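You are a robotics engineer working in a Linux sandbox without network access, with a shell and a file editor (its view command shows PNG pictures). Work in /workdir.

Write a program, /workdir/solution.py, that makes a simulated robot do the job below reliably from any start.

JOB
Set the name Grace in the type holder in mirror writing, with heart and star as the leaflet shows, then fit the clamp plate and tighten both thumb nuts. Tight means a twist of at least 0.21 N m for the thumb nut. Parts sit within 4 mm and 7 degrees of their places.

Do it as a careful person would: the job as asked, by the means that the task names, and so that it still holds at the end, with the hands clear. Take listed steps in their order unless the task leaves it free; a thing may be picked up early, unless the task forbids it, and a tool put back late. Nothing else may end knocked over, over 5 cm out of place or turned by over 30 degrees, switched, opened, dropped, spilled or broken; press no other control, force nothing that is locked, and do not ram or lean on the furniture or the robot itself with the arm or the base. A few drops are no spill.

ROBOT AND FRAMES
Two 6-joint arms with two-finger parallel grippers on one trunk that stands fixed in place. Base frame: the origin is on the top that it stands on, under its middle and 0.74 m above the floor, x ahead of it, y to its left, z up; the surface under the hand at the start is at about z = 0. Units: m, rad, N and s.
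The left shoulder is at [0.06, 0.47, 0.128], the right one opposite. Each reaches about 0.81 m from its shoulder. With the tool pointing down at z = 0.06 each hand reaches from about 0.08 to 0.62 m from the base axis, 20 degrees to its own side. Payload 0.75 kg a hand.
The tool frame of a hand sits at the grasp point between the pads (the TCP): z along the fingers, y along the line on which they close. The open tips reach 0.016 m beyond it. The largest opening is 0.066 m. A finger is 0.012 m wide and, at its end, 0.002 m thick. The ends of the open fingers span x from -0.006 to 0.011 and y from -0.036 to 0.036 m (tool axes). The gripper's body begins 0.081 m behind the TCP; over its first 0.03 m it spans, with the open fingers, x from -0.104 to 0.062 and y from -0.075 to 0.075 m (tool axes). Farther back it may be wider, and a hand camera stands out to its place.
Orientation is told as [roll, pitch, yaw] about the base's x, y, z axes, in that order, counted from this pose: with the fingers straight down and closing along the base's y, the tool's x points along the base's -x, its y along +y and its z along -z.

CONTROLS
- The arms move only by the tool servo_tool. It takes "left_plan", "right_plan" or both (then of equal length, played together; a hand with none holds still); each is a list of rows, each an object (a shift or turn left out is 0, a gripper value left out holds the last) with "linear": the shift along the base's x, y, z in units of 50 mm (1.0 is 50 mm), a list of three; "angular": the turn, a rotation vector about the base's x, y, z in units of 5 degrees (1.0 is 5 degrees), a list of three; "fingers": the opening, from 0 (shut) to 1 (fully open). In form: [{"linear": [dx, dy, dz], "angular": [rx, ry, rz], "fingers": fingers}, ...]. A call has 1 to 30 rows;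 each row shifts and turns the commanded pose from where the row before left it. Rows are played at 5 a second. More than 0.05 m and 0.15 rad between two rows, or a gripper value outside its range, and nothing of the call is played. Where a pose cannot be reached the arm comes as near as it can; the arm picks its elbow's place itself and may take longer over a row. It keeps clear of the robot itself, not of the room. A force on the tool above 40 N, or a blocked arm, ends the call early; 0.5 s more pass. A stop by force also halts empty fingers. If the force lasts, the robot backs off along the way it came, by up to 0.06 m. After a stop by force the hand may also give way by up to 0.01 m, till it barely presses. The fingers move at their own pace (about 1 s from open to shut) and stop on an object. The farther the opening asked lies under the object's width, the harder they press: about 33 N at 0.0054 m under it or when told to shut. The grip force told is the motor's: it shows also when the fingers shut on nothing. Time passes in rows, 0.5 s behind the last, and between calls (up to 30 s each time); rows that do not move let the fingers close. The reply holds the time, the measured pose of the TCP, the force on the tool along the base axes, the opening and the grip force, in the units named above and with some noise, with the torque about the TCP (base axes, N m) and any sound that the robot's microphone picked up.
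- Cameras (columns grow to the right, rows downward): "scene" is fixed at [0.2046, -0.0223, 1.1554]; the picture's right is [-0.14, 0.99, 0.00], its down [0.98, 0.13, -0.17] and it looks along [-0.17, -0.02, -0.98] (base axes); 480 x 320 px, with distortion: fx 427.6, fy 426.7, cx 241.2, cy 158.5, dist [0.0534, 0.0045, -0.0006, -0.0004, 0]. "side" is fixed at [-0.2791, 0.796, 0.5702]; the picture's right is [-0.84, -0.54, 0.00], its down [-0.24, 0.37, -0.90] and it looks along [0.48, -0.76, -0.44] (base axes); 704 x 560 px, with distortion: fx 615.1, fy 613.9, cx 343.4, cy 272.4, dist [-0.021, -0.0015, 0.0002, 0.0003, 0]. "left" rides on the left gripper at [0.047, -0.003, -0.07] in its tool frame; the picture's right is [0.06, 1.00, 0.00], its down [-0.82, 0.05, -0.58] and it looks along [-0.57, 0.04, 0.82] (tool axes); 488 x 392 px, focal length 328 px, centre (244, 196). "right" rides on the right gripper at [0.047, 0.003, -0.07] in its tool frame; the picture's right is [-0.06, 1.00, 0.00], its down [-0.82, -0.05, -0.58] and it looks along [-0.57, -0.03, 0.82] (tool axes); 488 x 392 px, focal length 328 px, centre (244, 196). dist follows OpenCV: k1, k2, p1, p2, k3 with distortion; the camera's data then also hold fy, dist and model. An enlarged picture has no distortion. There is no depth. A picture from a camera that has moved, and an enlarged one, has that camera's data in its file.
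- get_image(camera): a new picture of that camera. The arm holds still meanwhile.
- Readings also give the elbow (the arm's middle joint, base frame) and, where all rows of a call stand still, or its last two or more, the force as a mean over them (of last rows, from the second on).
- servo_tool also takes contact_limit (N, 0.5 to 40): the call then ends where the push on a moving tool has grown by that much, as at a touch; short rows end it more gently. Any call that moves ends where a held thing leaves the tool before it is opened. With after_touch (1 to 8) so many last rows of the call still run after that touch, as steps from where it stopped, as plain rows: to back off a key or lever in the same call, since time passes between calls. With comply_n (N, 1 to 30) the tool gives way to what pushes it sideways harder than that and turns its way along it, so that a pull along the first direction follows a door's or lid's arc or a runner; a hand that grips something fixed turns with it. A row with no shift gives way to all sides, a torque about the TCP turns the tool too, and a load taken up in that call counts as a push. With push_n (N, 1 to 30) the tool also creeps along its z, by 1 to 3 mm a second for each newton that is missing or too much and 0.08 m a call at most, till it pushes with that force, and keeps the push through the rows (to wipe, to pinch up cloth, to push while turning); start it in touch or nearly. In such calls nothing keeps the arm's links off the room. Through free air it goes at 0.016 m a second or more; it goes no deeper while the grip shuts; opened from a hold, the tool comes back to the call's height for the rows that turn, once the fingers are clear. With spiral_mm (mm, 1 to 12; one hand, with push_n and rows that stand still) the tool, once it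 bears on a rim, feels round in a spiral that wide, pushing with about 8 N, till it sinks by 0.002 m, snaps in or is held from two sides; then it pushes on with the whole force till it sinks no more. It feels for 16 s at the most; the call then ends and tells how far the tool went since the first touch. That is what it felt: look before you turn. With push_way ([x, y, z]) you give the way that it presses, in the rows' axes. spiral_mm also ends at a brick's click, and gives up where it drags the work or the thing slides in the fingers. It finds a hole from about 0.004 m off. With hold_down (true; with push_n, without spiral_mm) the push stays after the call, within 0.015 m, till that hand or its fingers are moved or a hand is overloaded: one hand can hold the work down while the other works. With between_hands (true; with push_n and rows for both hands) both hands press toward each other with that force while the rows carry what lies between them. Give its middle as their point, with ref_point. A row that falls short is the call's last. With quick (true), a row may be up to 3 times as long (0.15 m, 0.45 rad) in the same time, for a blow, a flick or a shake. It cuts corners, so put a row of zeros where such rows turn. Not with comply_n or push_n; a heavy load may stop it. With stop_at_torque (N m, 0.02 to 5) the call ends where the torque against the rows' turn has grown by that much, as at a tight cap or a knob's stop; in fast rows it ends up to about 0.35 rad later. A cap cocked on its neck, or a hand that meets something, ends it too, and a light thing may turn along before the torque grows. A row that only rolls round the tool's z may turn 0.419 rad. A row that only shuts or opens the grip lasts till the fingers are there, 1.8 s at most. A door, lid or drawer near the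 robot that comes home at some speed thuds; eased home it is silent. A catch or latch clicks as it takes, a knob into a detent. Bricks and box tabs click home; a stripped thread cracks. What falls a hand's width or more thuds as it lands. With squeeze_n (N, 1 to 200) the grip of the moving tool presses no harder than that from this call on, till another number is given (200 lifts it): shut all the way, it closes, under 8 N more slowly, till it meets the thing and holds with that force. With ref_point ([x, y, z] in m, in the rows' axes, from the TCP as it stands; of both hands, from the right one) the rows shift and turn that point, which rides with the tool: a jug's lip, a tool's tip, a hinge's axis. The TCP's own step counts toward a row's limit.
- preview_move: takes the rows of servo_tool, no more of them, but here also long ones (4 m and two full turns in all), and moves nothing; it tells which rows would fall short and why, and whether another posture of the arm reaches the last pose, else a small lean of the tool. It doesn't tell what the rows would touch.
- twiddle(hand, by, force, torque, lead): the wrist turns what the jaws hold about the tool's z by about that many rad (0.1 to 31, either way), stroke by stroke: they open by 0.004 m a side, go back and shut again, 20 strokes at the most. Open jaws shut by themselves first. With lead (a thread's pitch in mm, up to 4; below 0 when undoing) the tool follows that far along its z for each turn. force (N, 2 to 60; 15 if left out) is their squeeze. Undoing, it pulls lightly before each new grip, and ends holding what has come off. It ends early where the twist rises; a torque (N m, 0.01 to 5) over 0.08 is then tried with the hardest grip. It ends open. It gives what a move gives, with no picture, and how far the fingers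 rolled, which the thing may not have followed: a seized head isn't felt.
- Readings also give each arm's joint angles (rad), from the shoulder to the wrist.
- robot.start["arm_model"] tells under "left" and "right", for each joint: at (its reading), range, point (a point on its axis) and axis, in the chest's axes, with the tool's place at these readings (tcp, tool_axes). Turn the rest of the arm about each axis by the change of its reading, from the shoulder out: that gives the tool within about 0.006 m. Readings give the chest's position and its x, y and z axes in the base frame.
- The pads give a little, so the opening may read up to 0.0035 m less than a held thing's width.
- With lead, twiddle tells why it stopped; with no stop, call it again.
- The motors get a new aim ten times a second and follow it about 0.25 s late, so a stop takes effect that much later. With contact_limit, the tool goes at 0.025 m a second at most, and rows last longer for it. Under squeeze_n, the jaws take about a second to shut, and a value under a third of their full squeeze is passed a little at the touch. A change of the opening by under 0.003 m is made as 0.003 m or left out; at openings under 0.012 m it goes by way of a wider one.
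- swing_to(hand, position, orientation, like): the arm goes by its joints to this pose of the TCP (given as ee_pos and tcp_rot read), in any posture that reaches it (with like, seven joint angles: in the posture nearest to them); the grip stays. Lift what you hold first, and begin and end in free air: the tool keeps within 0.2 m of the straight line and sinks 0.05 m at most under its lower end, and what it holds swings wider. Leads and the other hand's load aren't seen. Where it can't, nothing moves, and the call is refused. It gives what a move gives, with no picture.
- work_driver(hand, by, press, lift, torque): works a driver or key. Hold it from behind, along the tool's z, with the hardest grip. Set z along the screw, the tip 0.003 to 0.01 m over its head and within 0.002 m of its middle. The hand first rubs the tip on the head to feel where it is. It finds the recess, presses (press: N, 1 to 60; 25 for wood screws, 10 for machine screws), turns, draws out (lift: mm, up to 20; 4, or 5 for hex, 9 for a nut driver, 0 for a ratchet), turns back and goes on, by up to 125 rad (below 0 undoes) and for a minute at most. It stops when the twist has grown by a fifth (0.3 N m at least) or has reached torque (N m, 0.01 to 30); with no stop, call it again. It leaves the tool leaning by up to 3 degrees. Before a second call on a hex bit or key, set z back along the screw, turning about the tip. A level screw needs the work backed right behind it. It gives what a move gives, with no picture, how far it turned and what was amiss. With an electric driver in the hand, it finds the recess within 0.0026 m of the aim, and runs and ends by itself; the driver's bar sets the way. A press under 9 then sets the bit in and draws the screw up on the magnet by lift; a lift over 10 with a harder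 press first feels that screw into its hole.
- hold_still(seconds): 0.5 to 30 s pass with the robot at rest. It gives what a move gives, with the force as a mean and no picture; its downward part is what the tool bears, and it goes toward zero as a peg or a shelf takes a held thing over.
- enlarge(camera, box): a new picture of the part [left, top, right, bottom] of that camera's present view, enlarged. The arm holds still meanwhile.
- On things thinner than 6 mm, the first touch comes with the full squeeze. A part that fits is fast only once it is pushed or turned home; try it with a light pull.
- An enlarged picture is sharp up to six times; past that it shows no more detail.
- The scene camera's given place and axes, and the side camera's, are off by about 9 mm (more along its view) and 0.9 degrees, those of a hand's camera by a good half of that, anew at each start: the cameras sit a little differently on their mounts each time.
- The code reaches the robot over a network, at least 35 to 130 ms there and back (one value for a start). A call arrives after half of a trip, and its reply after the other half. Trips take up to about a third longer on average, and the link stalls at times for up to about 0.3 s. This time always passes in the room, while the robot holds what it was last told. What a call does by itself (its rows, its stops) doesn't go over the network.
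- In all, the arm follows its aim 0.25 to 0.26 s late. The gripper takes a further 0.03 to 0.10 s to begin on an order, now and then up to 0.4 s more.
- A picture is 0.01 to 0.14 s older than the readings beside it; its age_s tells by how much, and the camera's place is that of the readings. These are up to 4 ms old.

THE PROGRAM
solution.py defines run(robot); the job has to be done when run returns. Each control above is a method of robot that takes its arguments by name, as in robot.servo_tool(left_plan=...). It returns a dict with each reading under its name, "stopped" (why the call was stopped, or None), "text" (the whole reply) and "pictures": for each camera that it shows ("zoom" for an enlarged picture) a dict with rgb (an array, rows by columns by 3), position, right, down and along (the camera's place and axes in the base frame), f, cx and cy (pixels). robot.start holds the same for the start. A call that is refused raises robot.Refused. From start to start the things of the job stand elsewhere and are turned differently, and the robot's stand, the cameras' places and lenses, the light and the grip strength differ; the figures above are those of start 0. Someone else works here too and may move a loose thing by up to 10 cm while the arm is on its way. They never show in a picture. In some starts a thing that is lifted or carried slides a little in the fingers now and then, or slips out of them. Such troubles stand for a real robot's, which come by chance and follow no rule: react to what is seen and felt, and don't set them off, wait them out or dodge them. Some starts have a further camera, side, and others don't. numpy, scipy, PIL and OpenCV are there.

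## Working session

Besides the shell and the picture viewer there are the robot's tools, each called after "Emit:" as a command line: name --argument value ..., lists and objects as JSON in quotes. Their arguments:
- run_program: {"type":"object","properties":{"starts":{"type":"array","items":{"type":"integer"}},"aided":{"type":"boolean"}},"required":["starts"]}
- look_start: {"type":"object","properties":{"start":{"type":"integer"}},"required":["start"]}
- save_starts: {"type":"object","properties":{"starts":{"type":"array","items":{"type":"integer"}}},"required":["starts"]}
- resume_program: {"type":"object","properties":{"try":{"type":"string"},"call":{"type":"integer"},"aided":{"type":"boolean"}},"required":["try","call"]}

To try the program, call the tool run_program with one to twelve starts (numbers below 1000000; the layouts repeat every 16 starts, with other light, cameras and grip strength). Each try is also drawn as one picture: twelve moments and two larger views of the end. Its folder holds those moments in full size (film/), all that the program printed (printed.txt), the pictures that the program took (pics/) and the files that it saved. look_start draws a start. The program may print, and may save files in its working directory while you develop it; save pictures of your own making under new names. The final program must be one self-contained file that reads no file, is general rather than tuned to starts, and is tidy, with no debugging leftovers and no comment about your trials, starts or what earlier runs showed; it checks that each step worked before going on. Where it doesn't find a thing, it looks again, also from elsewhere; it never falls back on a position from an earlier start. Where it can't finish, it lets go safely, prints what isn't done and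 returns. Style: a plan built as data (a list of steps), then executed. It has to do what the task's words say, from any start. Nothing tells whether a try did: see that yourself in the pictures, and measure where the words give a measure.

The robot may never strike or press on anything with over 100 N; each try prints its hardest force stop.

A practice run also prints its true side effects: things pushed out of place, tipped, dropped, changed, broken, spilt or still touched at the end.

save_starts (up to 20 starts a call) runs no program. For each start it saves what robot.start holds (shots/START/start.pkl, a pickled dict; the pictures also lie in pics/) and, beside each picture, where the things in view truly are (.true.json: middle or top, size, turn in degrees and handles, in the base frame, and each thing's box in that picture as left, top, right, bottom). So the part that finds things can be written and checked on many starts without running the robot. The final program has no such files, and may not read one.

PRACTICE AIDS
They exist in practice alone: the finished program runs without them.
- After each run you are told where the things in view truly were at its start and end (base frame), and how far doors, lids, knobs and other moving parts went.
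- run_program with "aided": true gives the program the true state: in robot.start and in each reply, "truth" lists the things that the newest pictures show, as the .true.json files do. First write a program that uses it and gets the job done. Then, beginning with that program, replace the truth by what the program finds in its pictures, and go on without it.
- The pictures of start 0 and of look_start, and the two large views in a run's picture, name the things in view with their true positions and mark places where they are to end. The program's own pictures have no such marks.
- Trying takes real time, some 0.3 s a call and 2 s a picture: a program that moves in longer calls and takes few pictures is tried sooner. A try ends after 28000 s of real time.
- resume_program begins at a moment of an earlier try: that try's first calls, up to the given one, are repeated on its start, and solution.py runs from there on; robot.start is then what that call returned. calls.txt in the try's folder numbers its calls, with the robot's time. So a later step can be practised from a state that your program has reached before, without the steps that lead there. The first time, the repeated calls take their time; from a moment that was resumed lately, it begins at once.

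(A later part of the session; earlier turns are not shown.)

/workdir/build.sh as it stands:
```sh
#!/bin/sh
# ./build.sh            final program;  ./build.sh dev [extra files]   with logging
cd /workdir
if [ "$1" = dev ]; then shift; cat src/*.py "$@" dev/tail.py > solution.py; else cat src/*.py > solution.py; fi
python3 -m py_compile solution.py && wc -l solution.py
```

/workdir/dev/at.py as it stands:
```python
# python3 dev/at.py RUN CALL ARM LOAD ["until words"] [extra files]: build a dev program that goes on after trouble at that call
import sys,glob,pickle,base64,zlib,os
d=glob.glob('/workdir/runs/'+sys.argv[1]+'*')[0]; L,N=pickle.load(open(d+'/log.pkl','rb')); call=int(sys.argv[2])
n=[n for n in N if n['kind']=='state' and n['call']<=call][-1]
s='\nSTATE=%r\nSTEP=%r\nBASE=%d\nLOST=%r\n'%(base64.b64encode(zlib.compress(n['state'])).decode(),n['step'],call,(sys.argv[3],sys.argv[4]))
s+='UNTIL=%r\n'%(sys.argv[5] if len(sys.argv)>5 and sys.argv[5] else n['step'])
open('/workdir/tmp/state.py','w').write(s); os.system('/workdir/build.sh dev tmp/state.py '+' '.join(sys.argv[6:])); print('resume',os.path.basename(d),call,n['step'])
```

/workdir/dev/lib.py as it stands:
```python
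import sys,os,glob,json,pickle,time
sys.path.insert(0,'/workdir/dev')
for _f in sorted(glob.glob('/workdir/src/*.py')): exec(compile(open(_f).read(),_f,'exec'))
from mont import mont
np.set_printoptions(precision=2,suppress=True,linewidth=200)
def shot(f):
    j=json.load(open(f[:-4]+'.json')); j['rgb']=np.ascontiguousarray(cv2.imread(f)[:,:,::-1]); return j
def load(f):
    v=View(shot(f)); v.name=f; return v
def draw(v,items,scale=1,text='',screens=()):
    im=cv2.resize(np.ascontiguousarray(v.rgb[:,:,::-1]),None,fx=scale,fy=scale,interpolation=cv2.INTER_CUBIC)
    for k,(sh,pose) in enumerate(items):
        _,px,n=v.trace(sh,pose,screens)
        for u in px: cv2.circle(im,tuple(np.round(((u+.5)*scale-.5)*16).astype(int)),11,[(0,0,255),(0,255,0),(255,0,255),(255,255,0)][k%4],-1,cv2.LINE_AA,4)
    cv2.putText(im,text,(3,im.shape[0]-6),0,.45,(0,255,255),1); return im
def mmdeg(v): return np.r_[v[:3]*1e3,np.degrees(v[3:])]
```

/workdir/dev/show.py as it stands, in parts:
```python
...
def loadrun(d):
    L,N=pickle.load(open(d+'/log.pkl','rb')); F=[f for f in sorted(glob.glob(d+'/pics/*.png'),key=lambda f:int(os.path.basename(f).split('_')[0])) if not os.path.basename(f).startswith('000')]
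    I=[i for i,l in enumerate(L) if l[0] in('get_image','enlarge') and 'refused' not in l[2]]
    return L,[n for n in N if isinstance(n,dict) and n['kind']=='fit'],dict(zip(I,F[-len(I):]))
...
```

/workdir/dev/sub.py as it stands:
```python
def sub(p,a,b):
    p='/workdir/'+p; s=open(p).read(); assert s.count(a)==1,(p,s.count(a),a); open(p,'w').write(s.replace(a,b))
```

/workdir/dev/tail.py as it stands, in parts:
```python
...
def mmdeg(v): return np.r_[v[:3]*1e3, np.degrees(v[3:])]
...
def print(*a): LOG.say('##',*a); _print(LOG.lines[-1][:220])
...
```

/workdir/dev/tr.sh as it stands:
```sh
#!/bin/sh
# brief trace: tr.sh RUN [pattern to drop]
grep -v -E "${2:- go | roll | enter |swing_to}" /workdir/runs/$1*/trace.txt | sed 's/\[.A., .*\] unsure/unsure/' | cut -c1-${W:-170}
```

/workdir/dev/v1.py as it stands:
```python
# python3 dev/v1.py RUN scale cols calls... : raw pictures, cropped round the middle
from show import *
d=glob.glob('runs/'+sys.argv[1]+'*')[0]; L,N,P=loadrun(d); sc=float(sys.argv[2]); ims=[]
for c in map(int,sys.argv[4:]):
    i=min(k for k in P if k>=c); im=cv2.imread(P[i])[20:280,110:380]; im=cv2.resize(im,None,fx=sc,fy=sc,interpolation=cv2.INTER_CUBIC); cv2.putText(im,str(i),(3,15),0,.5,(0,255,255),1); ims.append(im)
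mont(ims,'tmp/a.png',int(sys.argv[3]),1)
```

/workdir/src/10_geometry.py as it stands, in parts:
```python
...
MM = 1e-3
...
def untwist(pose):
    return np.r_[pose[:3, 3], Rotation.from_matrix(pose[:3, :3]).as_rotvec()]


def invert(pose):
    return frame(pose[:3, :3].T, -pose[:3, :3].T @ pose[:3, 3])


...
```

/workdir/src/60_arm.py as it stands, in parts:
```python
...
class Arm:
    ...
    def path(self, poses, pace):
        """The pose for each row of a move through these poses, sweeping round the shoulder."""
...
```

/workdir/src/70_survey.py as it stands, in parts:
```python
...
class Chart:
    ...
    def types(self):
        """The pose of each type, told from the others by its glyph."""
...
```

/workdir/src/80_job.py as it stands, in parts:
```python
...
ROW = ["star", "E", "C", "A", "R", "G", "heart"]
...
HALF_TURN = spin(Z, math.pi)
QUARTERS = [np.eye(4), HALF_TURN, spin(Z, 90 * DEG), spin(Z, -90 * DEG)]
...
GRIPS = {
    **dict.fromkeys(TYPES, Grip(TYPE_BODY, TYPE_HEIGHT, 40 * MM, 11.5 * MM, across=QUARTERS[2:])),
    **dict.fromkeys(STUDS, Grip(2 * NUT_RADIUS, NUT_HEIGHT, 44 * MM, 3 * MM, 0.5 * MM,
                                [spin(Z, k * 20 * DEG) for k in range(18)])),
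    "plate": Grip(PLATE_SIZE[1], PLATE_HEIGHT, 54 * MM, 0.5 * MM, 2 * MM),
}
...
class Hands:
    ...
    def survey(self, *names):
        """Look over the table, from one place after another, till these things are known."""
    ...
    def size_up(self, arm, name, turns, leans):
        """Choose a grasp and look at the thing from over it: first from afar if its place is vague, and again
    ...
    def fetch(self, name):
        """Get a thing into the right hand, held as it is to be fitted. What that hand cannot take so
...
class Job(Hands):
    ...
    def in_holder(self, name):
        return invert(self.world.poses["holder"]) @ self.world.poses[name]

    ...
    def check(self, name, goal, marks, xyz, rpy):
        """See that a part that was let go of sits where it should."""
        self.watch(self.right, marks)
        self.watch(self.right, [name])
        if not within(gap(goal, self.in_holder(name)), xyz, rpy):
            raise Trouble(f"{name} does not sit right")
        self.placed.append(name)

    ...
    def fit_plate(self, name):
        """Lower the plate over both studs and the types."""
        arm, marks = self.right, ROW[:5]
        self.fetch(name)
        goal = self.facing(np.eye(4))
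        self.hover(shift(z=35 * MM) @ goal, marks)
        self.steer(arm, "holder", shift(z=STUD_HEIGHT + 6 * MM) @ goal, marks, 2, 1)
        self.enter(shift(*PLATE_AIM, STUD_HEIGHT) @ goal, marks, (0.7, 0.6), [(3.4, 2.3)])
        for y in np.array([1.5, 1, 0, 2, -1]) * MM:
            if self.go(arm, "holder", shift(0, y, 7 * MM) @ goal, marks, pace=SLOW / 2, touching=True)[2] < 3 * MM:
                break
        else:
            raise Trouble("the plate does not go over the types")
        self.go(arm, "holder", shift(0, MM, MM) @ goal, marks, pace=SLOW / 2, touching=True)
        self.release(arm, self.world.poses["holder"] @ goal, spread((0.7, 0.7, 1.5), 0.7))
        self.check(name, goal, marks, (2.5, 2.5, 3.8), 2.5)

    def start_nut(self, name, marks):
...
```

```bash
cd /workdir; W=220 sh dev/tr.sh 051_start141 " roll |swing_to" | head -120
```

```text
7 t203 STEP set the type E
10 t206   hover HO0.76 st0.81 rowX [-54.1]
12 t208   go r holder [-29.8   0.   40.2] miss [-1.5  0.8  1.3  0.1  0.3 -0. ] F [1.1, 2.3, -0.4] HO0.81 st0.77
14 t209   go r holder [-29.8   0.   20.2] miss [ 0.1 -0.6  1.4  0.1  0.4  0. ] F [0.6, -1.1, 0.4] HO0.68 st0.75
23 t226   put_down right [-0.1, 0.7, -0.3]
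28 t240   inspect E on its end [148. -38.  -4.   0.  -1.  -0.] {'E': (0.34, 0.31, 0.38), 'side': (0.42, 0.51, 0.34), ' end': (0.78, 0.65, 0.91), 'head': (0.62, 0.64, 0.59)}
34 t254   go l E on its end [-1.   0.  46.8] miss [-1.8 -0.2  0.7  0.1  0.4 -0.1] F [-0.3, 1.4, -0.6] E 0.89
36 t256   go l E on its end [-1.   0.  25.8] miss [ 0.3  1.3 -0.1 -0.  -0.1  0.3] F [1.2, -1.2, 0.3] E 0.88
38 t257   go l E on its end [-1.   0.  25.8] miss [-0.8  1.2 -0.1  0.3  0.2 -0.1] F [-0.8, 3.0, -1.6] E 0.88
41 t259   pick left E on its end True [ -1.8   0.  -25.7   1.3  -0.5 179.8] 0.0144
54 t277   put_down left yard [0.2, 0.7, 0.1]
59 t285   go l E on its end [-22.5   0.   38.7] miss [ 1.1 -1.1  0.8  0.2 -0.1  0.3] F [0.5, -0.5, -1.1] E 1.00
61 t287   go l E on its end [-8.5  0.  23.1] miss [ 0.8 -1.   1.2 -0.2  0.1  0.3] F [1.4, -0.6, -0.8] E 0.97
63 t288   go l E on its end [-8.5  0.  23.1] miss [ 0.5 -1.4  0.2 -0.3 -0.   0.1] F [-1.3, 0.9, -0.7] E 0.92
66 t290   pick left E on its end True [-10.    0.  -22.6   0.   39.7  -0.1] 0.0147
74 t308   put_down left yard [1.3, -0.8, 1.0]
79 t322   inspect E [408. 343.   2.   1.  -0. -23.] {'E': (0.96, 0.96, 0.96), 'side': (0.41, 0.35, 0.46), ' end': (0.69, 0.63, 0.76), 'head': (0.65, 0.59, 0.7)}
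79 t322   pick right E False [  0.   0.   0.   0. 180.   0.] 0.0656
84 t332   go l E [ 1.   0.  44.8] miss [ 0.2  0.3  0.3  0.1 -0.   0.3] F [0.3, -0.4, -0.4] E0.80
86 t334   go l E [ 1.   0.  28.2] miss [-1.2 -0.7  0.3 -0.  -0.1 -0.2] F [-2.3, 1.5, 0.0] E0.82
88 t335   go l E [ 1.   0.  28.2] miss [-0.2  1.4  0.6  0.1  0.   0.1] F [-0.5, 1.5, -0.2] E0.80
91 t338   pick left E True [ -0.9  -0.  -29.   -0.1   0.3   0.2] 0.0202
113 t348   take_in unsure set() room [0.06 0.15] [array([ 0.15, -0.04]), array([0.4 , 0.33])] 
115 t363   ! servo_tool stopped in row 16 (left hand): the held thing left the tool; the commanded pose is now the measured one []
115 t363 ## set the type E: the left arm was stopped: stopped in row 16 (left hand): the held thing left the tool; the commanded pose is now the measured one
141 t373   take_in unsure {'E'} room [0.06 0.15] [array([ 0.15, -0.04]), array([0.4 , 0.33])] 
146 t399   inspect E on its side [234. 386.   0.  -0.  -1. -45.] {'E': (0.3, 0.29, 0.32), 'side': (0.92, 0.92, 0.91), ' end': (0.59, 0.61, 0.56), 'head': (0.53, 0.56, 0.5)}
151 t407   go l E on its side [ 1.   0.  36.8] miss [ 0.4 -0.8  0.6  0.1  0.1 -0. ] F [0.3, -1.4, -1.1] E 0.89
153 t409   go l E on its side [ 1.   0.  23.8] miss [-0.1  0.9  1.1  0.1 -0.2  0.2] F [1.2, 0.1, -0.2] E 0.89
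156 t412   pick left E on its side True [ -1.1   0.  -24.9  -0.1   0.   -0.2] 0.0202
169 t430   put_down left yard [1.1, 0.5, 0.5]
174 t438   go l E on its side [-17.2   0.   30.8] miss [ 0.3 -2.3 -1.7 -0.1 -0.   0.4] F [1.8, -2.0, 1.0] E 0.83
176 t439   go l E on its side [-17.2   0.   30.8] miss [-0.  -1.1 -0.6 -0.   0.2 -0.2] F [-0.5, 1.5, -0.8] E 0.81
178 t441   go l E on its side [-8.5  0.  21.1] miss [ 0.3 -0.5 -1.1 -0.  -0.1 -0. ] F [0.6, -1.3, -0.2] E 0.74
181 t443   pick left E on its side True [ -7.3   0.1 -20.3  -0.3  41.3   0.1] 0.025
189 t460   put_down left yard [-0.3, -1.4, 0.8]
194 t475   inspect E [404. 337.   1.  -2.  -1.  66.] {'E': (0.9, 0.87, 0.92), 'side': (0.48, 0.48, 0.48), ' end': (0.62, 0.62, 0.63), 'head': (0.61, 0.53, 0.69)}
195 t483   pick right E False [  0.   0.   0.   0. 180.   0.] 0.0656
200 t491   go l E [-1.   0.  44.8] miss [ 1.   0.3 -0.7  0.2  0.2  0.3] F [0.6, -0.9, 0.1] E0.79
202 t493   go l E [-1.   0.  28.2] miss [ 1.2 -0.3 -0.1  0.1  0.1  0.1] F [-1.6, -0.1, -1.0] E0.81
204 t494   go l E [-1.   0.  28.2] miss [ 1.  -0.5  0.5 -0.1 -0.1  0.2] F [0.9, -0.8, -0.9] E0.80
207 t497   pick left E True [ -0.1   0.  -28.7   0.2  -0.  179.8] 0.0202
208 t500   ! servo_tool stopped in row 8 (left hand): the held thing left the tool; the commanded pose is now the measured one []
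208 t500 ## set the type E: the left arm was stopped: stopped in row 8 (left hand): the held thing left the tool; the commanded pose is now the measured one
236 t518   take_in unsure {'E'} room [0.06 0.15] [array([ 0.15, -0.04]), array([0.46, 0.2 ])] 
242 t546   inspect E on its side [ 403.  366.   -0.    2.   -0. -129.] {'E': (0.28, 0.2, 0.36), 'side': (0.95, 0.9, 1.0), ' end': (0.52, 0.67, 0.37), 'head': (0.53, 0.46, 0.6)}
247 t558   go l E on its side [ 1.   0.  36.8] miss [-2.3 -0.  -0.6 -0.1 -0.3  0. ] F [1.2, 0.1, 0.0] E 0.91
249 t559   go l E on its side [ 1.   0.  36.8] miss [-1.7  0.6  0.7  0.1 -0.2  0. ] F [0.6, 0.1, -0.2] E 0.91
251 t561   go l E on its side [ 1.   0.  23.8] miss [-0.6 -1.1  0.3 -0.2 -0.3  0. ] F [0.8, -0.8, 0.3] E 0.89
254 t563   pick left E on its side True [  0.3   0.  -23.4  -0.1   0.7   0.4] 0.0202
268 t582   put_down left yard [0.2, -2.3, 0.6]
273 t590   go l E on its side [-17.2   0.   30.8] miss [ 1.8 -3.1 -1.8  0.3 -0.3  0.6] F [2.1, -2.8, -0.3] E 0.81
275 t591   go l E on its side [-17.2   0.   30.8] miss [ 0.  -2.7 -1.3 -0.2  0.1  0.2] F [0.4, 0.2, -0.5] E 0.79
277 t593   go l E on its side [-17.2   0.   30.8] miss [ 0.4 -1.2 -2.6 -0.1 -0.1  0.1] F [1.1, -1.0, -0.7] E 0.77
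279 t594   go l E on its side [-8.5  0.  21.1] miss [ 0.3 -2.3  1.6 -0.4  0.   0.1] F [2.2, -3.3, -0.7] E 0.77
281 t595   go l E on its side [-8.5  0.  21.1] miss [ 0.3  0.4 -0.5  0.  -0.1 -0. ] F [1.6, -1.6, -1.0] E 0.75
284 t598   pick left E on its side True [ -7.8  -0.1 -20.8  -0.   41.4   0.5] 0.025
292 t613   put_down left yard [0.3, -0.8, -1.2]
297 t626   inspect E [469. 207.   1.  -1.  -1.  55.] {'E': (0.88, 0.86, 0.91), 'side': (0.48, 0.48, 0.49), ' end': (0.62, 0.64, 0.6), 'head': (0.59, 0.48, 0.7)}
298 t634   pick right E False [  0.   0.   0.   0. 180.   0.] 0.0656
303 t641   go l E [-1.   0.  44.8] miss [ 1.3 -0.   0.8 -0.2  0.2 -0.3] F [3.6, -1.2, 0.0] E0.83
305 t643   go l E [-1.   0.  28.2] miss [ 1.9 -0.3  2.4 -0.1 -0.2  0.3] F [2.3, -0.7, 0.8] E0.85
307 t644   go l E [-1.   0.  28.2] miss [ 0.6  0.4  0.6 -0.1  0.2  0.4] F [-0.4, 2.3, -0.4] E0.84
310 t647   pick left E True [  -0.5    0.   -28.8   -0.6   -0.2 -179.6] 0.0202
333 t662   take_in unsure set() room [0.06 0.15] [array([ 0.15, -0.04]), array([0.4 , 0.33])] 
342 t695   put_down left [0.8, -0.1, -0.2]
348 t706   go r E [-1.   0.  44.8] miss [-1.1  2.  -3.7 -0.  -0.1 -0.5] F [1.4, 2.9, 0.6] E0.86
350 t708   go r E [-1.   0.  44.8] miss [ 0.5 -0.7 -4.1 -0.1 -0.3  0.2] F [-0.3, -1.7, 0.0] E0.83
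352 t709   go r E [-1.   0.  44.8] miss [ 0.2 -0.1 -0.9 -0.2 -0.  -0. ] F [-1.3, -1.6, -1.5] E0.87
354 t711   go r E [-1.   0.  28.2] miss [-1.3  0.   0.5 -0.1  0.2  0. ] F [1.6, 2.1, 0.1] E0.83
356 t712   go r E [-1.   0.  28.2] miss [-1.1 -0.4  0.  -0.1  0.2  0.1] F [0.9, 2.2, 0.7] E0.84
359 t715   pick right E True [  -2.2   -0.1  -28.1   -0.5    0.6 -179.9] 0.0202
361 t719   hover E0.89 HO0.85 st0.67 rowX [-53.9]
363 t721   go r holder [-27.3   0.   21. ] miss [ 1.1 -1.3 -1.3  0.2  0.  -0.1] F [0.1, -0.7, -1.6] E0.86 HO0.82 st0.97
365 t722   go r holder [-29.3   0.    7. ] miss [ 0.8 -1.4 -2.   0.1  0.1  0.1] F [3.3, 2.8, -0.1] E0.85 HO0.88 st0.99
367 t724   go r holder [-29.3   0.    7. ] miss [ 2.1 -1.7 -1.8 -0.1 -0.1 -0.2] F [-1.2, -1.5, -2.4] E0.87 HO0.86 st0.99
367 t724   enter [-33.3   0.    0. ]
369 t725   go r holder [-33.3   0.    2. ] miss [ 1.3 -1.1 -2.3 -0.  -0.3  0. ] F [-2.8, -2.9, -1.5] E0.84 HO0.83 st0.99
371 t726   go r holder [-33.3   0.    2. ] miss [ 0.3 -1.4 -1.7 -0.1 -0.2 -0.1] F [1.6, 1.4, -2.1] E0.83 HO0.82 st0.99
373 t728   go r holder [-33.3   0.    2. ] miss [-0.5 -1.7 -1.1 -0.1  0.1  0. ] F [1.2, 1.3, -0.7] E0.84 HO0.85 st0.99
375 t729   go r holder [-33.3   0.    2. ] miss [-0.8 -1.1  0.3  0.1  0.1  0. ] F [-3.0, -2.8, -2.4] E0.84 HO0.83 st0.99
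377 t730   go r holder [-33.3   0.    2. ] miss [-2.1  0.3  2.   0.1  0.3 -0.1] F [-1.3, -1.9, -1.4] E0.81 HO0.86 st0.99
379 t732   go r holder [-33.3   0.   -4.7] miss [-2.   0.8  0.6  0.1  0.1  0.1] F [1.0, -0.1, -1.9] E0.85 HO0.83 st0.99
381 t733   go r holder [-33.3   0.   -9. ] miss [-2.5  0.6  0.5  0.2  0.2  0.2] F [1.0, 1.1, -0.9] E0.82 HO0.82 st0.99
383 t735   go r holder [-39.3   1.5  -8. ] miss [ 3.4 -0.7 -0.4 -0.1 -0.3  0.3] F [-2.5, -7.0, -3.6] E0.88 HO0.78 st0.99
387 t738   check E [ 0.3  0.9 -0.9  0.1  0.1  0.1] E0.85
387 t738 STEP clear the hands
389 t743 ## Done.
```

```bash
cd /workdir && python3 dev/at.py 050_start150 679 right heart
```

```text
1796 solution.py
resume 050_start150 679 set the type heart
```

Emit:
resume_program --try "050_start150" --call 679 --aided true

```text
start 150: the program ran to its end; ended at 1038 s after 67 calls; force stops 0; side effects: none; picture: runs/052_start150/film.png
truly, at the start (base frame, m): star type middle [0.213, 0.08, 0.017], turned -111.0 degrees; letter e type middle [0.3, 0.165, 0.017], turned -114.0 degrees; letter c type middle [0.31, 0.044, 0.017], turned -111.0 degrees; letter a type middle [0.349, 0.147, 0.017], turned -114.0 degrees; letter r type middle [0.252, 0.183, 0.017], turned -114.0 degrees; letter g type middle [0.281, 0.114, 0.017], turned -108.0 degrees; heart type middle [0.232, 0.132, 0.017], turned -108.0 degrees; clamp plate middle [0.354, -0.367, 0.016], turned 103.0 degrees; thumb nut middle [0.086, -0.197, 0.008], turned 130.0 degrees; thumb nut middle [0.424, -0.107, 0.008], turned 77.0 degrees; letter b type middle [0.33, 0.095, 0.017], turned -108.0 degrees; type case middle [0.281, 0.114, 0.004], turned -111.0 degrees; letter k type middle [0.262, 0.062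, 0.017], turned -111.0 degrees; type holder middle [0.25, -0.213, 0.024], turned -90.0 degrees; leaflet middle [0.566, -0.262, 0.133], turned -86.0 degrees; plate rest middle [0.333, -0.337, 0.007], turned -97.0 degrees
truly, at the end (base frame, m): star type middle [0.251, -0.096, 0.03], turned -90.0 degrees; letter e type middle [0.251, -0.113, 0.03], turned -90.0 degrees; letter c type middle [0.251, -0.129, 0.03], turned -90.0 degrees; letter a type middle [0.251, -0.147, 0.03], turned -90.0 degrees; letter r type middle [0.251, -0.165, 0.03], turned -90.0 degrees; letter g type middle [0.251, -0.182, 0.03], turned -90.0 degrees; heart type middle [0.251, -0.201, 0.03], turned -90.0 degrees; clamp plate middle [0.354, -0.367, 0.016], turned 103.0 degrees; thumb nut middle [0.086, -0.197, 0.008], turned 130.0 degrees; thumb nut middle [0.424, -0.107, 0.008], turned 77.0 degrees; type holder middle [0.25, -0.212, 0.024], turned -90.0 degrees; plate rest middle [0.333, -0.337, 0.007], turned -97.0 degrees; type case middle [0.281, 0.114, 0.004], turned -111.0 degrees; letter b type middle [0.33, 0.095, 0.017], turned -108.0 degrees; letter k type middle [0.262, 0.062, 0.017], turned -111.0 degrees; leaflet middle [0.566, -0.262, 0.133], turned -86.0 degrees
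67 t1038 ## Done.
calls 68 time 1038.0 cpu 17.8
```

```bash
cd /workdir; W=200 sh dev/tr.sh 052_start150 " roll |swing_to" | head -40; python3 dev/at.py 048_start141 317 right G
```

```text
7 t938 STEP set the type heart
10 t942   hover HO0.89 R0.95 G0.64 rowX [-53.3 -35.5 -19.6  -1.8  16.1  34.1]
12 t944   go r holder [59.2  0.  40.2] miss [-0.2  0.4  1.6  0.   0.3  0.1] F [1.0, 1.1, 0.7] HO0.79 R0.95 G0.61
14 t946   go r holder [59.2  0.  20.2] miss [0.2 0.1 1.4 0.  0.  0. ] F [0.1, 0.8, -1.1] HO0.73 R0.93 G0.56
24 t965   put_down right [-2.5, -2.1, -0.8]
29 t982   inspect heart [159.   2.  -1.  -1.   0. -95.] {'eart': (0.9, 0.91, 0.88), 'side': (0.4, 0.44, 0.37), ' end': (0.57, 0.5, 0.64), 'head': (0.53, 0.57, 0.48)}
34 t995   go r heart [-1.   0.  44.8] miss [-2.1  0.6 -0.4 -0.1 -0.   0.1] F [0.5, 2.5, 1.4] he0.74 he0.74
36 t998   go r heart [-1.   0.  44.8] miss [ 0.   0.1 -3.4 -0.1 -0.3  0.1] F [0.6, 0.7, -1.2] he0.74 he0.73
38 t1002   go r heart [-1.   0.  28.2] miss [ 0.1 -0.2  0.4 -0.2  0.1 -0.1] F [-0.8, -1.1, -0.1] he0.75 he0.74
41 t1007   pick right heart True [  -1.2   -0.1  -28.6   -0.1    0.2 -179.7] 0.0201
43 t1011   hover he0.66 he0.78 HO0.94 R0.96 G0.00 rowX [-53.7 -35.9 -20.1  -2.2  15.7  33.7]
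45 t1013   go r holder [59.4  0.  21. ] miss [-1.1  0.8  2.5  0.2  0.2 -0.1] F [1.4, 1.7, -1.1] he0.77 he0.77 HO0.92 R0.95 G0.00
47 t1015   go r holder [57.4  0.   7. ] miss [-0.9  0.9  3.   0.5  0.2  0. ] F [0.6, 1.1, -0.1] he0.74 he0.75 HO0.91 R0.95 G0.96
49 t1016   go r holder [57.4  0.   7. ] miss [ 1.  -0.1  0.8  0.1  0.   0. ] F [0.6, -0.5, -0.2] he0.74 he0.75 HO0.87 R0.96 G0.93
49 t1016   enter [53.4  0.   0. ]
51 t1018   go r holder [53.4  0.   2. ] miss [-0.2 -0.6 -0.6 -0.2 -0.5  0.2] F [-0.4, -0.7, -1.4] he0.73 he0.73 HO0.70 R0.96 G0.93
53 t1020   go r holder [53.4  0.   2. ] miss [-0.9  0.1 -0.1 -0.  -0.1 -0. ] F [1.5, 2.1, -0.9] he0.74 he0.74 HO0.76 R0.96 G0.92
55 t1021   go r holder [53.4  0.   2. ] miss [-0.   0.6 -0.1 -0.  -0.   0. ] F [0.8, 2.1, -1.4] he0.75 he0.75 HO0.86 R0.97 G0.95
57 t1023   go r holder [53.4  0.  -4.7] miss [-1.1  0.4  0.9 -0.   0.2  0.1] F [0.4, 1.3, -0.2] he0.65 he0.69 HO0.71 R0.96 G0.95
59 t1025   go r holder [53.4  0.  -9. ] miss [-0.8  0.5  2.2  0.1 -0.3 -0.2] F [-0.6, -1.3, 1.8] he0.64 he0.74 HO0.81 R0.91 G0.94
61 t1027   go r holder [49.8  1.5 -8. ] miss [ 1.4 -1.1  1.2 -0.2  0.4 -0.6] F [-3.2, -3.4, -2.1] he0.71 he0.72 HO0.87 R0.95 G0.95
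65 t1030   check heart [-1.5  0.4  0.3 -0.2  0.1 -0.1] he0.75 he0.88
65 t1030 STEP clear the hands
67 t1038 ## Done.
1796 solution.py
resume 048_start141 317 set the type G
```

Emit:
resume_program --try "048_start141" --call 317

```text
start 141: the program ran to its end; ended at 453 s after 64 calls; force stops 0; side effects: none; picture: runs/053_start141/film.png
truly, at the start (base frame, m): star type middle [0.233, -0.003, 0.017], turned -59.0 degrees; letter e type middle [0.221, 0.119, 0.017], turned -62.0 degrees; letter c type middle [0.322, 0.051, 0.017], turned -59.0 degrees; letter a type middle [0.266, 0.145, 0.017], turned -62.0 degrees; letter r type middle [0.177, 0.092, 0.017], turned -62.0 degrees; letter g type middle [0.25, 0.071, 0.017], turned -56.0 degrees; heart type middle [0.205, 0.045, 0.017], turned -56.0 degrees; clamp plate middle [0.433, -0.333, 0.016], turned 76.0 degrees; thumb nut middle [0.207, -0.167, 0.008], turned 159.0 degrees; thumb nut middle [0.204, -0.456, 0.008], turned 60.0 degrees; letter b type middle [0.294, 0.098, 0.017], turned -56.0 degrees; letter k type middle [0.278, 0.024, 0.017], turned -59.0 degrees; type holder middle [0.3, -0.263, 0.024], turned -90.0 degrees; type case middle [0.25, 0.071, 0.004], turned -59.0 degrees; plate rest middle [0.454, -0.314, 0.007], turned -91.0 degrees; leaflet middle [0.614, -0.282, 0.133], turned -92.0 degrees
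truly, at the end (base frame, m): star type middle [0.301, -0.146, 0.03], turned -90.0 degrees; letter e type middle [0.301, -0.164, 0.03], turned -90.0 degrees; letter c type middle [0.3, -0.179, 0.03], turned -90.0 degrees; letter a type middle [0.3, -0.197, 0.03], turned -90.0 degrees; letter r type middle [0.3, -0.215, 0.03], turned -90.0 degrees; letter g type middle [0.3, -0.233, 0.03], turned -90.0 degrees; heart type middle [0.205, 0.045, 0.017], turned -56.0 degrees; clamp plate middle [0.433, -0.333, 0.016], turned 76.0 degrees; thumb nut middle [0.207, -0.167, 0.008], turned 159.0 degrees; thumb nut middle [0.204, -0.456, 0.008], turned 60.0 degrees; type holder middle [0.3, -0.262, 0.024], turned -90.0 degrees; letter b type middle [0.294, 0.098, 0.017], turned -56.0 degrees; type case middle [0.25, 0.071, 0.004], turned -59.0 degrees; plate rest middle [0.454, -0.314, 0.007], turned -91.0 degrees; letter k type middle [0.278, 0.024, 0.017], turned -59.0 degrees; leaflet middle [0.614, -0.282, 0.133], turned -92.0 degrees
64 t453 ## Done.
calls 65 time 452.7 cpu 8.7
```

```bash
cd /workdir && python3 dev/at.py 050_start147 1426 right plate
```

```text
1796 solution.py
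resume 050_start147 1426 fit the clamp plate
```

Emit:
resume_program --try "050_start147" --call 1426 --aided true

```text
start 147: the program ran to its end; ended at 2554 s after 244 calls; force stops 0; side effects: none; picture: runs/054_start147/film.png
truly, at the start (base frame, m): star type middle [0.178, 0.11, 0.017], turned -118.0 degrees; letter e type middle [0.275, 0.184, 0.017], turned -121.0 degrees; letter c type middle [0.27, 0.062, 0.017], turned -118.0 degrees; letter a type middle [0.321, 0.159, 0.017], turned -121.0 degrees; letter r type middle [0.229, 0.208, 0.017], turned -121.0 degrees; letter g type middle [0.25, 0.135, 0.017], turned -115.0 degrees; heart type middle [0.204, 0.159, 0.017], turned -115.0 degrees; clamp plate middle [0.339, -0.271, 0.017], turned -101.0 degrees; thumb nut middle [0.131, -0.365, 0.008], turned 163.0 degrees; thumb nut middle [0.423, -0.184, 0.008], turned 30.0 degrees; letter b type middle [0.296, 0.111, 0.017], turned -115.0 degrees; type holder middle [0.25, -0.213, 0.024], turned -90.0 degrees; type case middle [0.25, 0.135, 0.004], turned -118.0 degrees; letter k type middle [0.224, 0.086, 0.017], turned -118.0 degrees; plate rest middle [0.339, -0.271, 0.007], turned -101.0 degrees; leaflet middle [0.569, -0.225, 0.133], turned -90.0 degrees
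truly, at the end (base frame, m): star type middle [0.25, -0.096, 0.03], turned -90.0 degrees; letter e type middle [0.25, -0.114, 0.03], turned -90.0 degrees; letter c type middle [0.25, -0.13, 0.03], turned -90.0 degrees; letter a type middle [0.25, -0.148, 0.03], turned -90.0 degrees; letter r type middle [0.25, -0.166, 0.03], turned -90.0 degrees; letter g type middle [0.25, -0.183, 0.03], turned -90.0 degrees; heart type middle [0.25, -0.202, 0.03], turned -90.0 degrees; clamp plate middle [0.251, -0.15, 0.029], turned -90.0 degrees; thumb nut middle [0.131, -0.365, 0.008], turned 163.0 degrees; thumb nut middle [0.423, -0.184, 0.008], turned 30.0 degrees; type holder middle [0.25, -0.213, 0.024], turned -90.0 degrees; plate rest middle [0.339, -0.271, 0.007], turned -101.0 degrees; type case middle [0.25, 0.135, 0.004], turned -118.0 degrees; letter b type middle [0.296, 0.111, 0.017], turned -115.0 degrees; letter k type middle [0.225, 0.086, 0.017], turned -117.0 degrees; leaflet middle [0.569, -0.225, 0.133], turned -90.0 degrees
44 t2247 ## fit the clamp plate: the fingers did not close on plate
95 t2333 ## fit the clamp plate: the fingers did not close on plate
136 t2391 ## fit the clamp plate: the fingers did not close on plate
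175 t2450 ## fit the clamp plate: the fingers did not close on plate
244 t2554 ## Done.
calls 245 time 2554.4 cpu 110.4
```

```bash
cd /workdir; W=200 sh dev/tr.sh 054_start147 " roll |swing_to" | head -70; python3 - <<'E'
import sys; sys.path.insert(0,'dev')
from show import *
L,N,P=loadrun(glob.glob('runs/054_start147*')[0])
for n in N:
    if n['shape']=='PLATE' and n['call']<100:
        H=[p for s,p in n['screens'] if s=='HOLDER'][0]
        print(n['call'],round(n['fit'][1],2),n['fit'][2],mmdeg(untwist(invert(H)@n['guess']@HALF_TURN)).round(1),mmdeg(untwist(invert(H)@n['fit'][0]@HALF_TURN)).round(1),'sig',mmdeg(np.sqrt(np.diag(n['doubt']))).round(1))
E
```

```text
7 t2192 STEP fit the clamp plate
27 t2206   take_in unsure set() room [0.06 0.15] [array([0.16, 0.  ]), array([0.34, 0.37])] 
34 t2238   go r plate [ 2.   0.  26.8] miss [ 0.2  0.9 -5.8  0.7  1.4 -0.3] F [-0.6, -0.7, -1.4] PL0.89
36 t2239   go r plate [ 2.   0.  26.8] miss [ 0.9 -0.9 -1.2  0.4  0.2  0.2] F [1.9, 2.5, -0.3] PL0.83
39 t2242   go r plate [ 2.   0.  16.8] miss [-0.1  0.   0.5 -0.  -0.   0. ] F [-0.3, -0.5, -1.6] PL0.92
42 t2245   go r plate [ 2.   0.  16.8] miss [ 0.5  0.3  0.6  0.  -0.2 -0.2] F [0.2, 1.3, 0.0] PL0.92
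44 t2247 ## fit the clamp plate: the fingers did not close on plate
68 t2265   take_in unsure set() room [0.06 0.15] [array([0.16, 0.  ]), array([0.34, 0.37])] 
81 t2309   go r plate [ 2.   0.  26.8] miss [-1.6 -1.   3.9  3.7  0.3 -0.2] F [-0.8, -1.1, -0.5] PL0.72 PL0.78
83 t2315   go r plate [ 2.   0.  26.8] miss [ 9.1 -5.8 -4.4 11.6 -0.4  0.1] F [0.9, 1.7, 0.5] PL0.67 PL0.77
85 t2320   go r plate [ 2.   0.  26.8] miss [-8.4 -0.9  5.   0.3 -0.1  0. ] F [1.3, 1.7, -0.9] PL0.57 PL0.87
87 t2325   go r plate [ 2.   0.  26.8] miss [ 0.4  0.2  0.3 -0.1  0.2 -0.1] F [-0.3, -0.6, 0.2] PL0.89
90 t2328   go r plate [ 2.   0.  16.8] miss [ 0.3  0.4  0.1 -0.  -0.  -0.1] F [-0.9, -1.0, -0.9] PL0.90
93 t2330   go r plate [ 2.   0.  16.8] miss [ 0.3  0.3  0.5 -0.  -0.  -0.2] F [0.9, -0.4, -0.1] PL0.90
95 t2333 ## fit the clamp plate: the fingers did not close on plate
119 t2351   take_in unsure set() room [0.06 0.15] [array([0.16, 0.  ]), array([0.34, 0.37])] 
126 t2383   go r plate [ 2.   0.  26.8] miss [ 0.7 -0.2 -3.3  0.9  1.  -0. ] F [-1.1, -0.4, -1.6] PL0.86
128 t2384   go r plate [ 2.   0.  26.8] miss [ 0.1  0.2 -2.1  0.2  0.4 -0.1] F [1.2, 1.6, 0.0] PL0.87
131 t2387   go r plate [ 2.   0.  16.8] miss [ 0.6 -0.1  0.1  0.1  0.2 -0.1] F [-0.8, -1.2, -0.9] PL0.93
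134 t2389   go r plate [ 2.   0.  16.8] miss [ 1.3  0.2  0.2  0.3 -0.1  0.2] F [-0.1, 0.2, -0.1] PL0.95
136 t2391 ## fit the clamp plate: the fingers did not close on plate
160 t2410   take_in unsure set() room [0.06 0.15] [array([0.16, 0.  ]), array([0.34, 0.37])] 
167 t2443   go r plate [ 2.   0.  26.8] miss [ 1.7 -1.  -2.3  0.7  0.9 -0.3] F [0.6, 0.7, 0.3] PL0.85
170 t2445   go r plate [ 2.   0.  16.8] miss [ 0.9 -0.7  0.5  0.1 -0.1 -0. ] F [0.1, -0.6, 0.4] PL0.91
173 t2448   go r plate [ 2.   0.  16.8] miss [ 1.3  0.3  0.4  0.2 -0.1 -0.1] F [0.0, 1.1, 0.0] PL0.92
175 t2450 ## fit the clamp plate: the fingers did not close on plate
199 t2468   take_in unsure set() room [0.06 0.15] [array([0.16, 0.  ]), array([0.35, 0.37])] 
209 t2506   go r plate [ 2.   0.  26.8] miss [ 1.4  0.5  3.  -0.3  0.2 -0.3] F [-1.4, -0.5, -0.9] PL0.54 PL0.54
211 t2512   go r plate [ 2.   0.  26.8] miss [-0.5 -7.   6.4 16.2  0.6 -0.2] F [0.5, 1.0, 0.2] PL0.56 PL0.84
213 t2517   go r plate [ 2.   0.  26.8] miss [-0.7 -0.4  0.6  0.1 -0.5 -0.2] F [0.1, 1.2, -0.5] PL0.81
216 t2520   go r plate [ 2.   0.  17.1] miss [-1.  -0.3 -0.1  2.9 -0.2 -0.2] F [-1.2, -0.7, -1.2] PL0.73 PL0.88
219 t2526   go r plate [ 2.   0.  16.8] miss [ 1.3  0.4  0.9 -0.1 -0.2 -0. ] F [0.1, 1.1, 0.1] PL0.92
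222 t2529   pick right plate True [ -3.5   0.2 -17.3   0.2   0.6  -0.1] 0.0437
224 t2531   hover PL0.46 PL0.81 st0.85 E0.87 C0.91 A0.94 R0.83 rowX [-54.8 -36.9 -20.9  -3.2  14.9  32.9  52.1]
226 t2534   go r holder [ 0.  0. 22.] miss [ 0.1  0.  -0.5  0.1 -0.4 -0.2] F [0.7, -0.4, -4.1] PL0.86 st0.89 E0.90 C0.89 A0.93 R0.87
226 t2534   enter [ 0.4  0.  16. ]
228 t2535   go r holder [ 0.4  0.  18. ] miss [ 0.9 -0.   2.5  0.1 -0.7 -0.1] F [0.8, 0.9, -2.3] PL0.68 PL0.94 st0.84 E0.87 C0.89 A0.95 R0.90
230 t2537   go r holder [ 0.4  0.  18. ] miss [-0.9 -0.2  0.9 -0.   0.1 -0.1] F [0.1, 0.1, -2.3] PL0.84 st0.86 E0.86 C0.84 A0.91 R0.88
232 t2539   go r holder [ 0.4  0.  18. ] miss [ 0.8  0.3  1.5 -0.3 -0.2 -0. ] F [-0.9, -1.5, -2.5] PL0.82 st0.81 E0.84 C0.89 A0.92 R0.89
234 t2541   go r holder [ 0.4  0.  12.6] miss [-1.   0.3 -0.3 -0.   0.2 -0.1] F [0.5, 1.0, -3.0] PL0.83 st0.66 E0.84 C0.80 A0.87 R0.80
236 t2542   go r holder [0.  1.5 7. ] miss [-0.9 -0.5 -2.5 -0.5  0.6  0.1] F [-0.6, -0.7, -3.2] PL0.78 PL0.89 st0.69 E0.94 C0.95 A0.95 R0.89
238 t2545   go r holder [0. 1. 1.] miss [-0.5  0.2 -0.6 -0.  -0.2 -0. ] F [1.0, 0.3, -1.0] PL0.92 st0.84 E0.95 C0.96 A0.94 R0.86
242 t2548   check plate [-0.2  1.1 -0.1  0.1  0.  -0.2] PL0.97
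242 t2548 STEP clear the hands
244 t2554 ## Done.
32 0.79 248 [-3.3 -1.4 12.5  0.1  0.1  0.2] [-1.8  0.8  0.4 -0.3 -0.5  0.3] sig [ 3.3  3.5  7.4 20.   5.2  2.6]
34 0.89 256 [-1.9  0.8  0.6 -0.3 -0.5  0.3] [-1.8  0.7  0.2 -0.1 -0.   0.3] sig [1.3 0.6 0.9 0.9 0.7 0.3]
36 0.83 244 [-1.7  0.7  0.2 -0.1 -0.   0.3] [-1.8  0.7  0.1  0.1  0.   0.3] sig [0.8 0.2 0.3 0.5 0.3 0.2]
39 0.92 245 [-1.8  0.7  0.2  0.   0.   0.3] [-1.8  0.7 -0.  -0.1  0.   0.3] sig [0.7 0.4 0.4 0.4 0.3 0.2]
42 0.92 241 [-1.8  0.7  0.1 -0.1  0.   0.3] [-1.9  0.7  0.  -0.1  0.1  0.3] sig [0.6 0.3 0.4 0.3 0.2 0.2]
73 0.84 228 [-3.3 -1.4 12.5  0.1  0.1  0.2] [ -2.2   0.6   2.6 -12.7  -0.2   0.2] sig [ 3.2  3.4  7.4 20.   5.2  2.5]
76 0.65 181 [ -2.2   0.6   2.8 -12.7  -0.2   0.2] [ -3.    0.3   2.3 -11.3  -0.4   0.2] sig [1.3 0.7 0.9 1.5 0.7 0.3]
76 0.76 238 [ -2.2   0.6   2.8 -12.7  -0.2   0.2] [12.3  1.4 12.4  4.7 -0.1  0.2] sig [ 5.2  5.   6.1 18.1  3.1  3. ]
79 0.55 189 [13.4  1.5 12.8  5.3  0.1  0.1] [13.2  2.1 12.9  5.2  0.3  0.2] sig [1.1 0.7 0.9 1.  0.5 0.3]
79 0.75 258 [13.4  1.5 12.8  5.3  0.1  0.1] [  3.5   0.5   5.3 -15.6   0.5   0.4] sig [ 5.1  5.1  6.1 18.   3.   3. ]
81 0.72 205 [  1.8   0.5   5.1 -15.4   0.1   0.3] [  0.3   0.4   1.6 -11.5   0.4   0.3] sig [1.7 0.9 1.2 1.6 0.6 0.4]
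81 0.78 231 [  1.8   0.5   5.1 -15.4   0.1   0.3] [-12.5   0.    1.1 -15.2   1.6   0.2] sig [ 5.3  5.1  6.1 18.1  3.1  3. ]
83 0.67 185 [  0.4   0.5   2.4 -11.7   0.4   0.3] [  0.8   0.5   3.1 -11.7   0.5   0.3] sig [0.9 0.3 0.4 0.9 0.3 0.2]
83 0.77 231 [  0.4   0.5   2.4 -11.7   0.4   0.3] [ 6.6  0.8  5.4 -0.2 -0.2  0.3] sig [ 5.1  5.   6.  18.   3.   3. ]
85 0.57 173 [ 7.4  0.8  5.5 -0.2  0.   0.3] [7.1 1.7 5.3 0.  0.2 0.3] sig [1.3 0.5 0.6 0.6 0.4 0.3]
85 0.87 284 [ 7.4  0.8  5.5 -0.2  0.   0.3] [-1.6  0.6  0.7  0.1  0.1  0.3] sig [ 5.2  5.   6.  18.   3.   3. ]
87 0.89 275 [-2.   0.6  0.7  0.1 -0.   0.3] [-1.8  0.7  0.5 -0.1 -0.1  0.3] sig [1.  0.3 0.4 0.6 0.4 0.2]
90 0.9 255 [-1.8  0.7  0.6 -0.  -0.   0.3] [-1.9  0.7  0.5 -0.1 -0.1  0.3] sig [0.8 0.4 0.4 0.4 0.3 0.2]
93 0.9 244 [-1.9  0.7  0.6 -0.1 -0.1  0.3] [-1.9  0.6  0.5 -0.1 -0.   0.3] sig [0.7 0.3 0.4 0.4 0.3 0.2]
```

```bash
cd /workdir && python3 - <<'E'
import sys; sys.path.insert(0,'dev')
from show import *
L,N,P=loadrun(glob.glob('runs/054_start147*')[0])
for a in (37,88,129,168,214):
    for i in range(a,a+8):
        if L[i][0]=='servo_tool': print(i,L[i][2].get('right_gripper_width'),L[i][2].get('right_ee_pos'),L[i][2].get('right_ft_force'))
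E
python3 dev/v1.py 054_start147 1.1 4 39 42 93 219
```

```text
37 0.054 [0.2548, -0.1439, 0.0517] [0.7, 2.0, -0.2]
38 0.054 [0.2539, -0.1442, 0.0433] [-0.3, -0.5, -1.6]
40 0.048 [0.2536, -0.1437, 0.0434] [1.3, 2.2, 0.0]
41 0.048 [0.2535, -0.1438, 0.0434] [0.2, 1.3, 0.0]
43 0.0478 [0.2535, -0.1439, 0.0435] [-0.8, 0.9, 0.8]
44 0.0538 [0.2535, -0.144, 0.0435] [1.0, 1.4, -0.6]
88 0.0538 [0.2536, -0.1441, 0.0534] [0.0, 0.7, -0.7]
89 0.0538 [0.2532, -0.1439, 0.0427] [-0.9, -1.0, -0.9]
91 0.048 [0.2534, -0.144, 0.0429] [-0.4, -1.4, -0.7]
92 0.048 [0.2534, -0.1439, 0.043] [0.9, -0.4, -0.1]
94 0.0478 [0.2534, -0.1439, 0.0431] [0.0, 0.2, -0.2]
95 0.0538 [0.2533, -0.144, 0.0432] [-0.3, -1.0, -1.9]
129 0.0538 [0.2537, -0.1445, 0.0505] [0.8, 1.4, 0.2]
130 0.0538 [0.2538, -0.1439, 0.0427] [-0.8, -1.2, -0.9]
132 0.048 [0.2534, -0.1436, 0.0428] [-1.1, 0.5, -0.1]
133 0.048 [0.2534, -0.1431, 0.0429] [-0.1, 0.2, -0.1]
135 0.0478 [0.2534, -0.1432, 0.0429] [-0.4, 1.5, -1.0]
136 0.0538 [0.254, -0.1435, 0.043] [0.6, 1.0, -0.7]
168 0.0538 [0.255, -0.1432, 0.0505] [1.4, 0.8, 0.6]
169 0.0538 [0.2545, -0.1436, 0.0433] [0.1, -0.6, 0.4]
171 0.048 [0.2535, -0.1432, 0.0429] [0.5, 1.7, 0.3]
172 0.048 [0.2535, -0.1433, 0.0428] [0.0, 1.1, 0.0]
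174 0.0478 [0.2535, -0.1433, 0.0428] [-1.6, 0.5, 0.6]
175 0.0538 [0.2545, -0.1437, 0.043] [-0.3, -0.4, -0.5]
214 0.0538 [0.2555, -0.1476, 0.0529] [0.7, 0.3, -0.6]
215 0.0538 [0.2537, -0.1466, 0.0426] [-1.2, -0.7, -1.2]
217 0.047 [0.2546, -0.1469, 0.0432] [0.4, -1.4, -0.9]
218 0.0468 [0.2534, -0.1436, 0.0437] [0.1, 1.1, 0.1]
220 0.0437 [0.2535, -0.1438, 0.0437] [0.5, 0.0, -1.5]
221 0.0437 [0.2528, -0.1444, 0.0505] [1.2, 1.2, -5.5]
```

View /workdir/tmp/a.png

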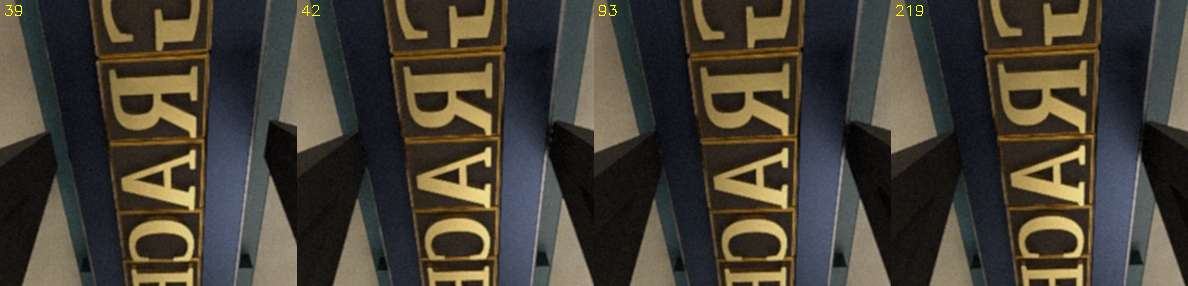

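```bash
cd /workdir && python3 - <<'E'
import sys; sys.path.insert(0,'dev')
from sub import sub
sub('src/80_job.py','''        """Lower the plate over both studs and the types."""
        arm, marks = self.right, ROW[:5]
        self.fetch(name)
''','''        """Lower the plate over both studs and the types, unless it has fallen into place."""
        arm, marks, leeway = self.right, ROW[:5], ((2.5, 2.5, 3.8), 2.5)
        self.survey(name)
        if not arm.load and math.hypot(*self.in_holder(name)[:2, 3]) < 8 * MM:
            self.size_up(arm, name, GRIPS[name].turns, (0,))
            with suppress(Trouble):
                return self.check(name, QUARTERS[int(self.in_holder(name)[0, 0] < 0)], marks, *leeway)
        self.fetch(name)
''')
sub('src/80_job.py','''        self.check(name, goal, marks, (2.5, 2.5, 3.8), 2.5)
''','''        return self.check(name, goal, marks, *leeway)
''')
E
python3 dev/at.py 050_start147 1426 right plate "tighten the near nut"
```

```text
1801 solution.py
resume 050_start147 1426 fit the clamp plate
```

Emit:
resume_program --try "050_start147" --call 1426 --aided true

```text
start 147: the program ran to its end; ended at 2718 s after 387 calls; force stops 0; side effects: none; picture: runs/055_start147/film.png
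truly, at the start (base frame, m): star type middle [0.178, 0.11, 0.017], turned -118.0 degrees; letter e type middle [0.275, 0.184, 0.017], turned -121.0 degrees; letter c type middle [0.27, 0.062, 0.017], turned -118.0 degrees; letter a type middle [0.321, 0.159, 0.017], turned -121.0 degrees; letter r type middle [0.229, 0.208, 0.017], turned -121.0 degrees; letter g type middle [0.25, 0.135, 0.017], turned -115.0 degrees; heart type middle [0.204, 0.159, 0.017], turned -115.0 degrees; clamp plate middle [0.339, -0.271, 0.017], turned -101.0 degrees; thumb nut middle [0.131, -0.365, 0.008], turned 163.0 degrees; thumb nut middle [0.423, -0.184, 0.008], turned 30.0 degrees; letter b type middle [0.296, 0.111, 0.017], turned -115.0 degrees; type holder middle [0.25, -0.213, 0.024], turned -90.0 degrees; type case middle [0.25, 0.135, 0.004], turned -118.0 degrees; letter k type middle [0.224, 0.086, 0.017], turned -118.0 degrees; plate rest middle [0.339, -0.271, 0.007], turned -101.0 degrees; leaflet middle [0.569, -0.225, 0.133], turned -90.0 degrees
truly, at the end (base frame, m): star type middle [0.25, -0.097, 0.03], turned -90.0 degrees; letter e type middle [0.25, -0.115, 0.03], turned -90.0 degrees; letter c type middle [0.25, -0.131, 0.03], turned -90.0 degrees; letter a type middle [0.25, -0.148, 0.03], turned -90.0 degrees; letter r type middle [0.25, -0.166, 0.03], turned -90.0 degrees; letter g type middle [0.25, -0.184, 0.03], turned -90.0 degrees; heart type middle [0.25, -0.203, 0.03], turned -90.0 degrees; clamp plate middle [0.25, -0.151, 0.029], turned -90.0 degrees; thumb nut middle [0.249, -0.248, 0.039], turned -151.0 degrees; thumb nut middle [0.25, -0.053, 0.039], turned -71.0 degrees; type holder middle [0.249, -0.213, 0.024], turned -90.0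 degrees; plate rest middle [0.339, -0.271, 0.007], turned -101.0 degrees; type case middle [0.25, 0.135, 0.004], turned -118.0 degrees; letter b type middle [0.296, 0.111, 0.017], turned -115.0 degrees; letter k type middle [0.225, 0.086, 0.017], turned -117.0 degrees; leaflet middle [0.569, -0.225, 0.133], turned -90.0 degrees
387 t2718 ## Done.
calls 388 time 2717.8 cpu 22.4
```

```bash
cd /workdir && python3 - <<'E'
import sys; sys.path.insert(0,'dev')
from sub import sub
sub('src/80_job.py','''                return self.check(name, QUARTERS[int(self.in_holder(name)[0, 0] < 0)], marks, *leeway)
''','''                self.check(name, QUARTERS[int(self.in_holder(name)[0, 0] < 0)], marks, *leeway)
                return
''')
sub('src/80_job.py','''        return self.check(name, goal, marks, *leeway)
''','''        self.check(name, goal, marks, *leeway)
''')
E
awk 'length>120' src/*.py
./build.sh dev
```

```text
1796 solution.py
```

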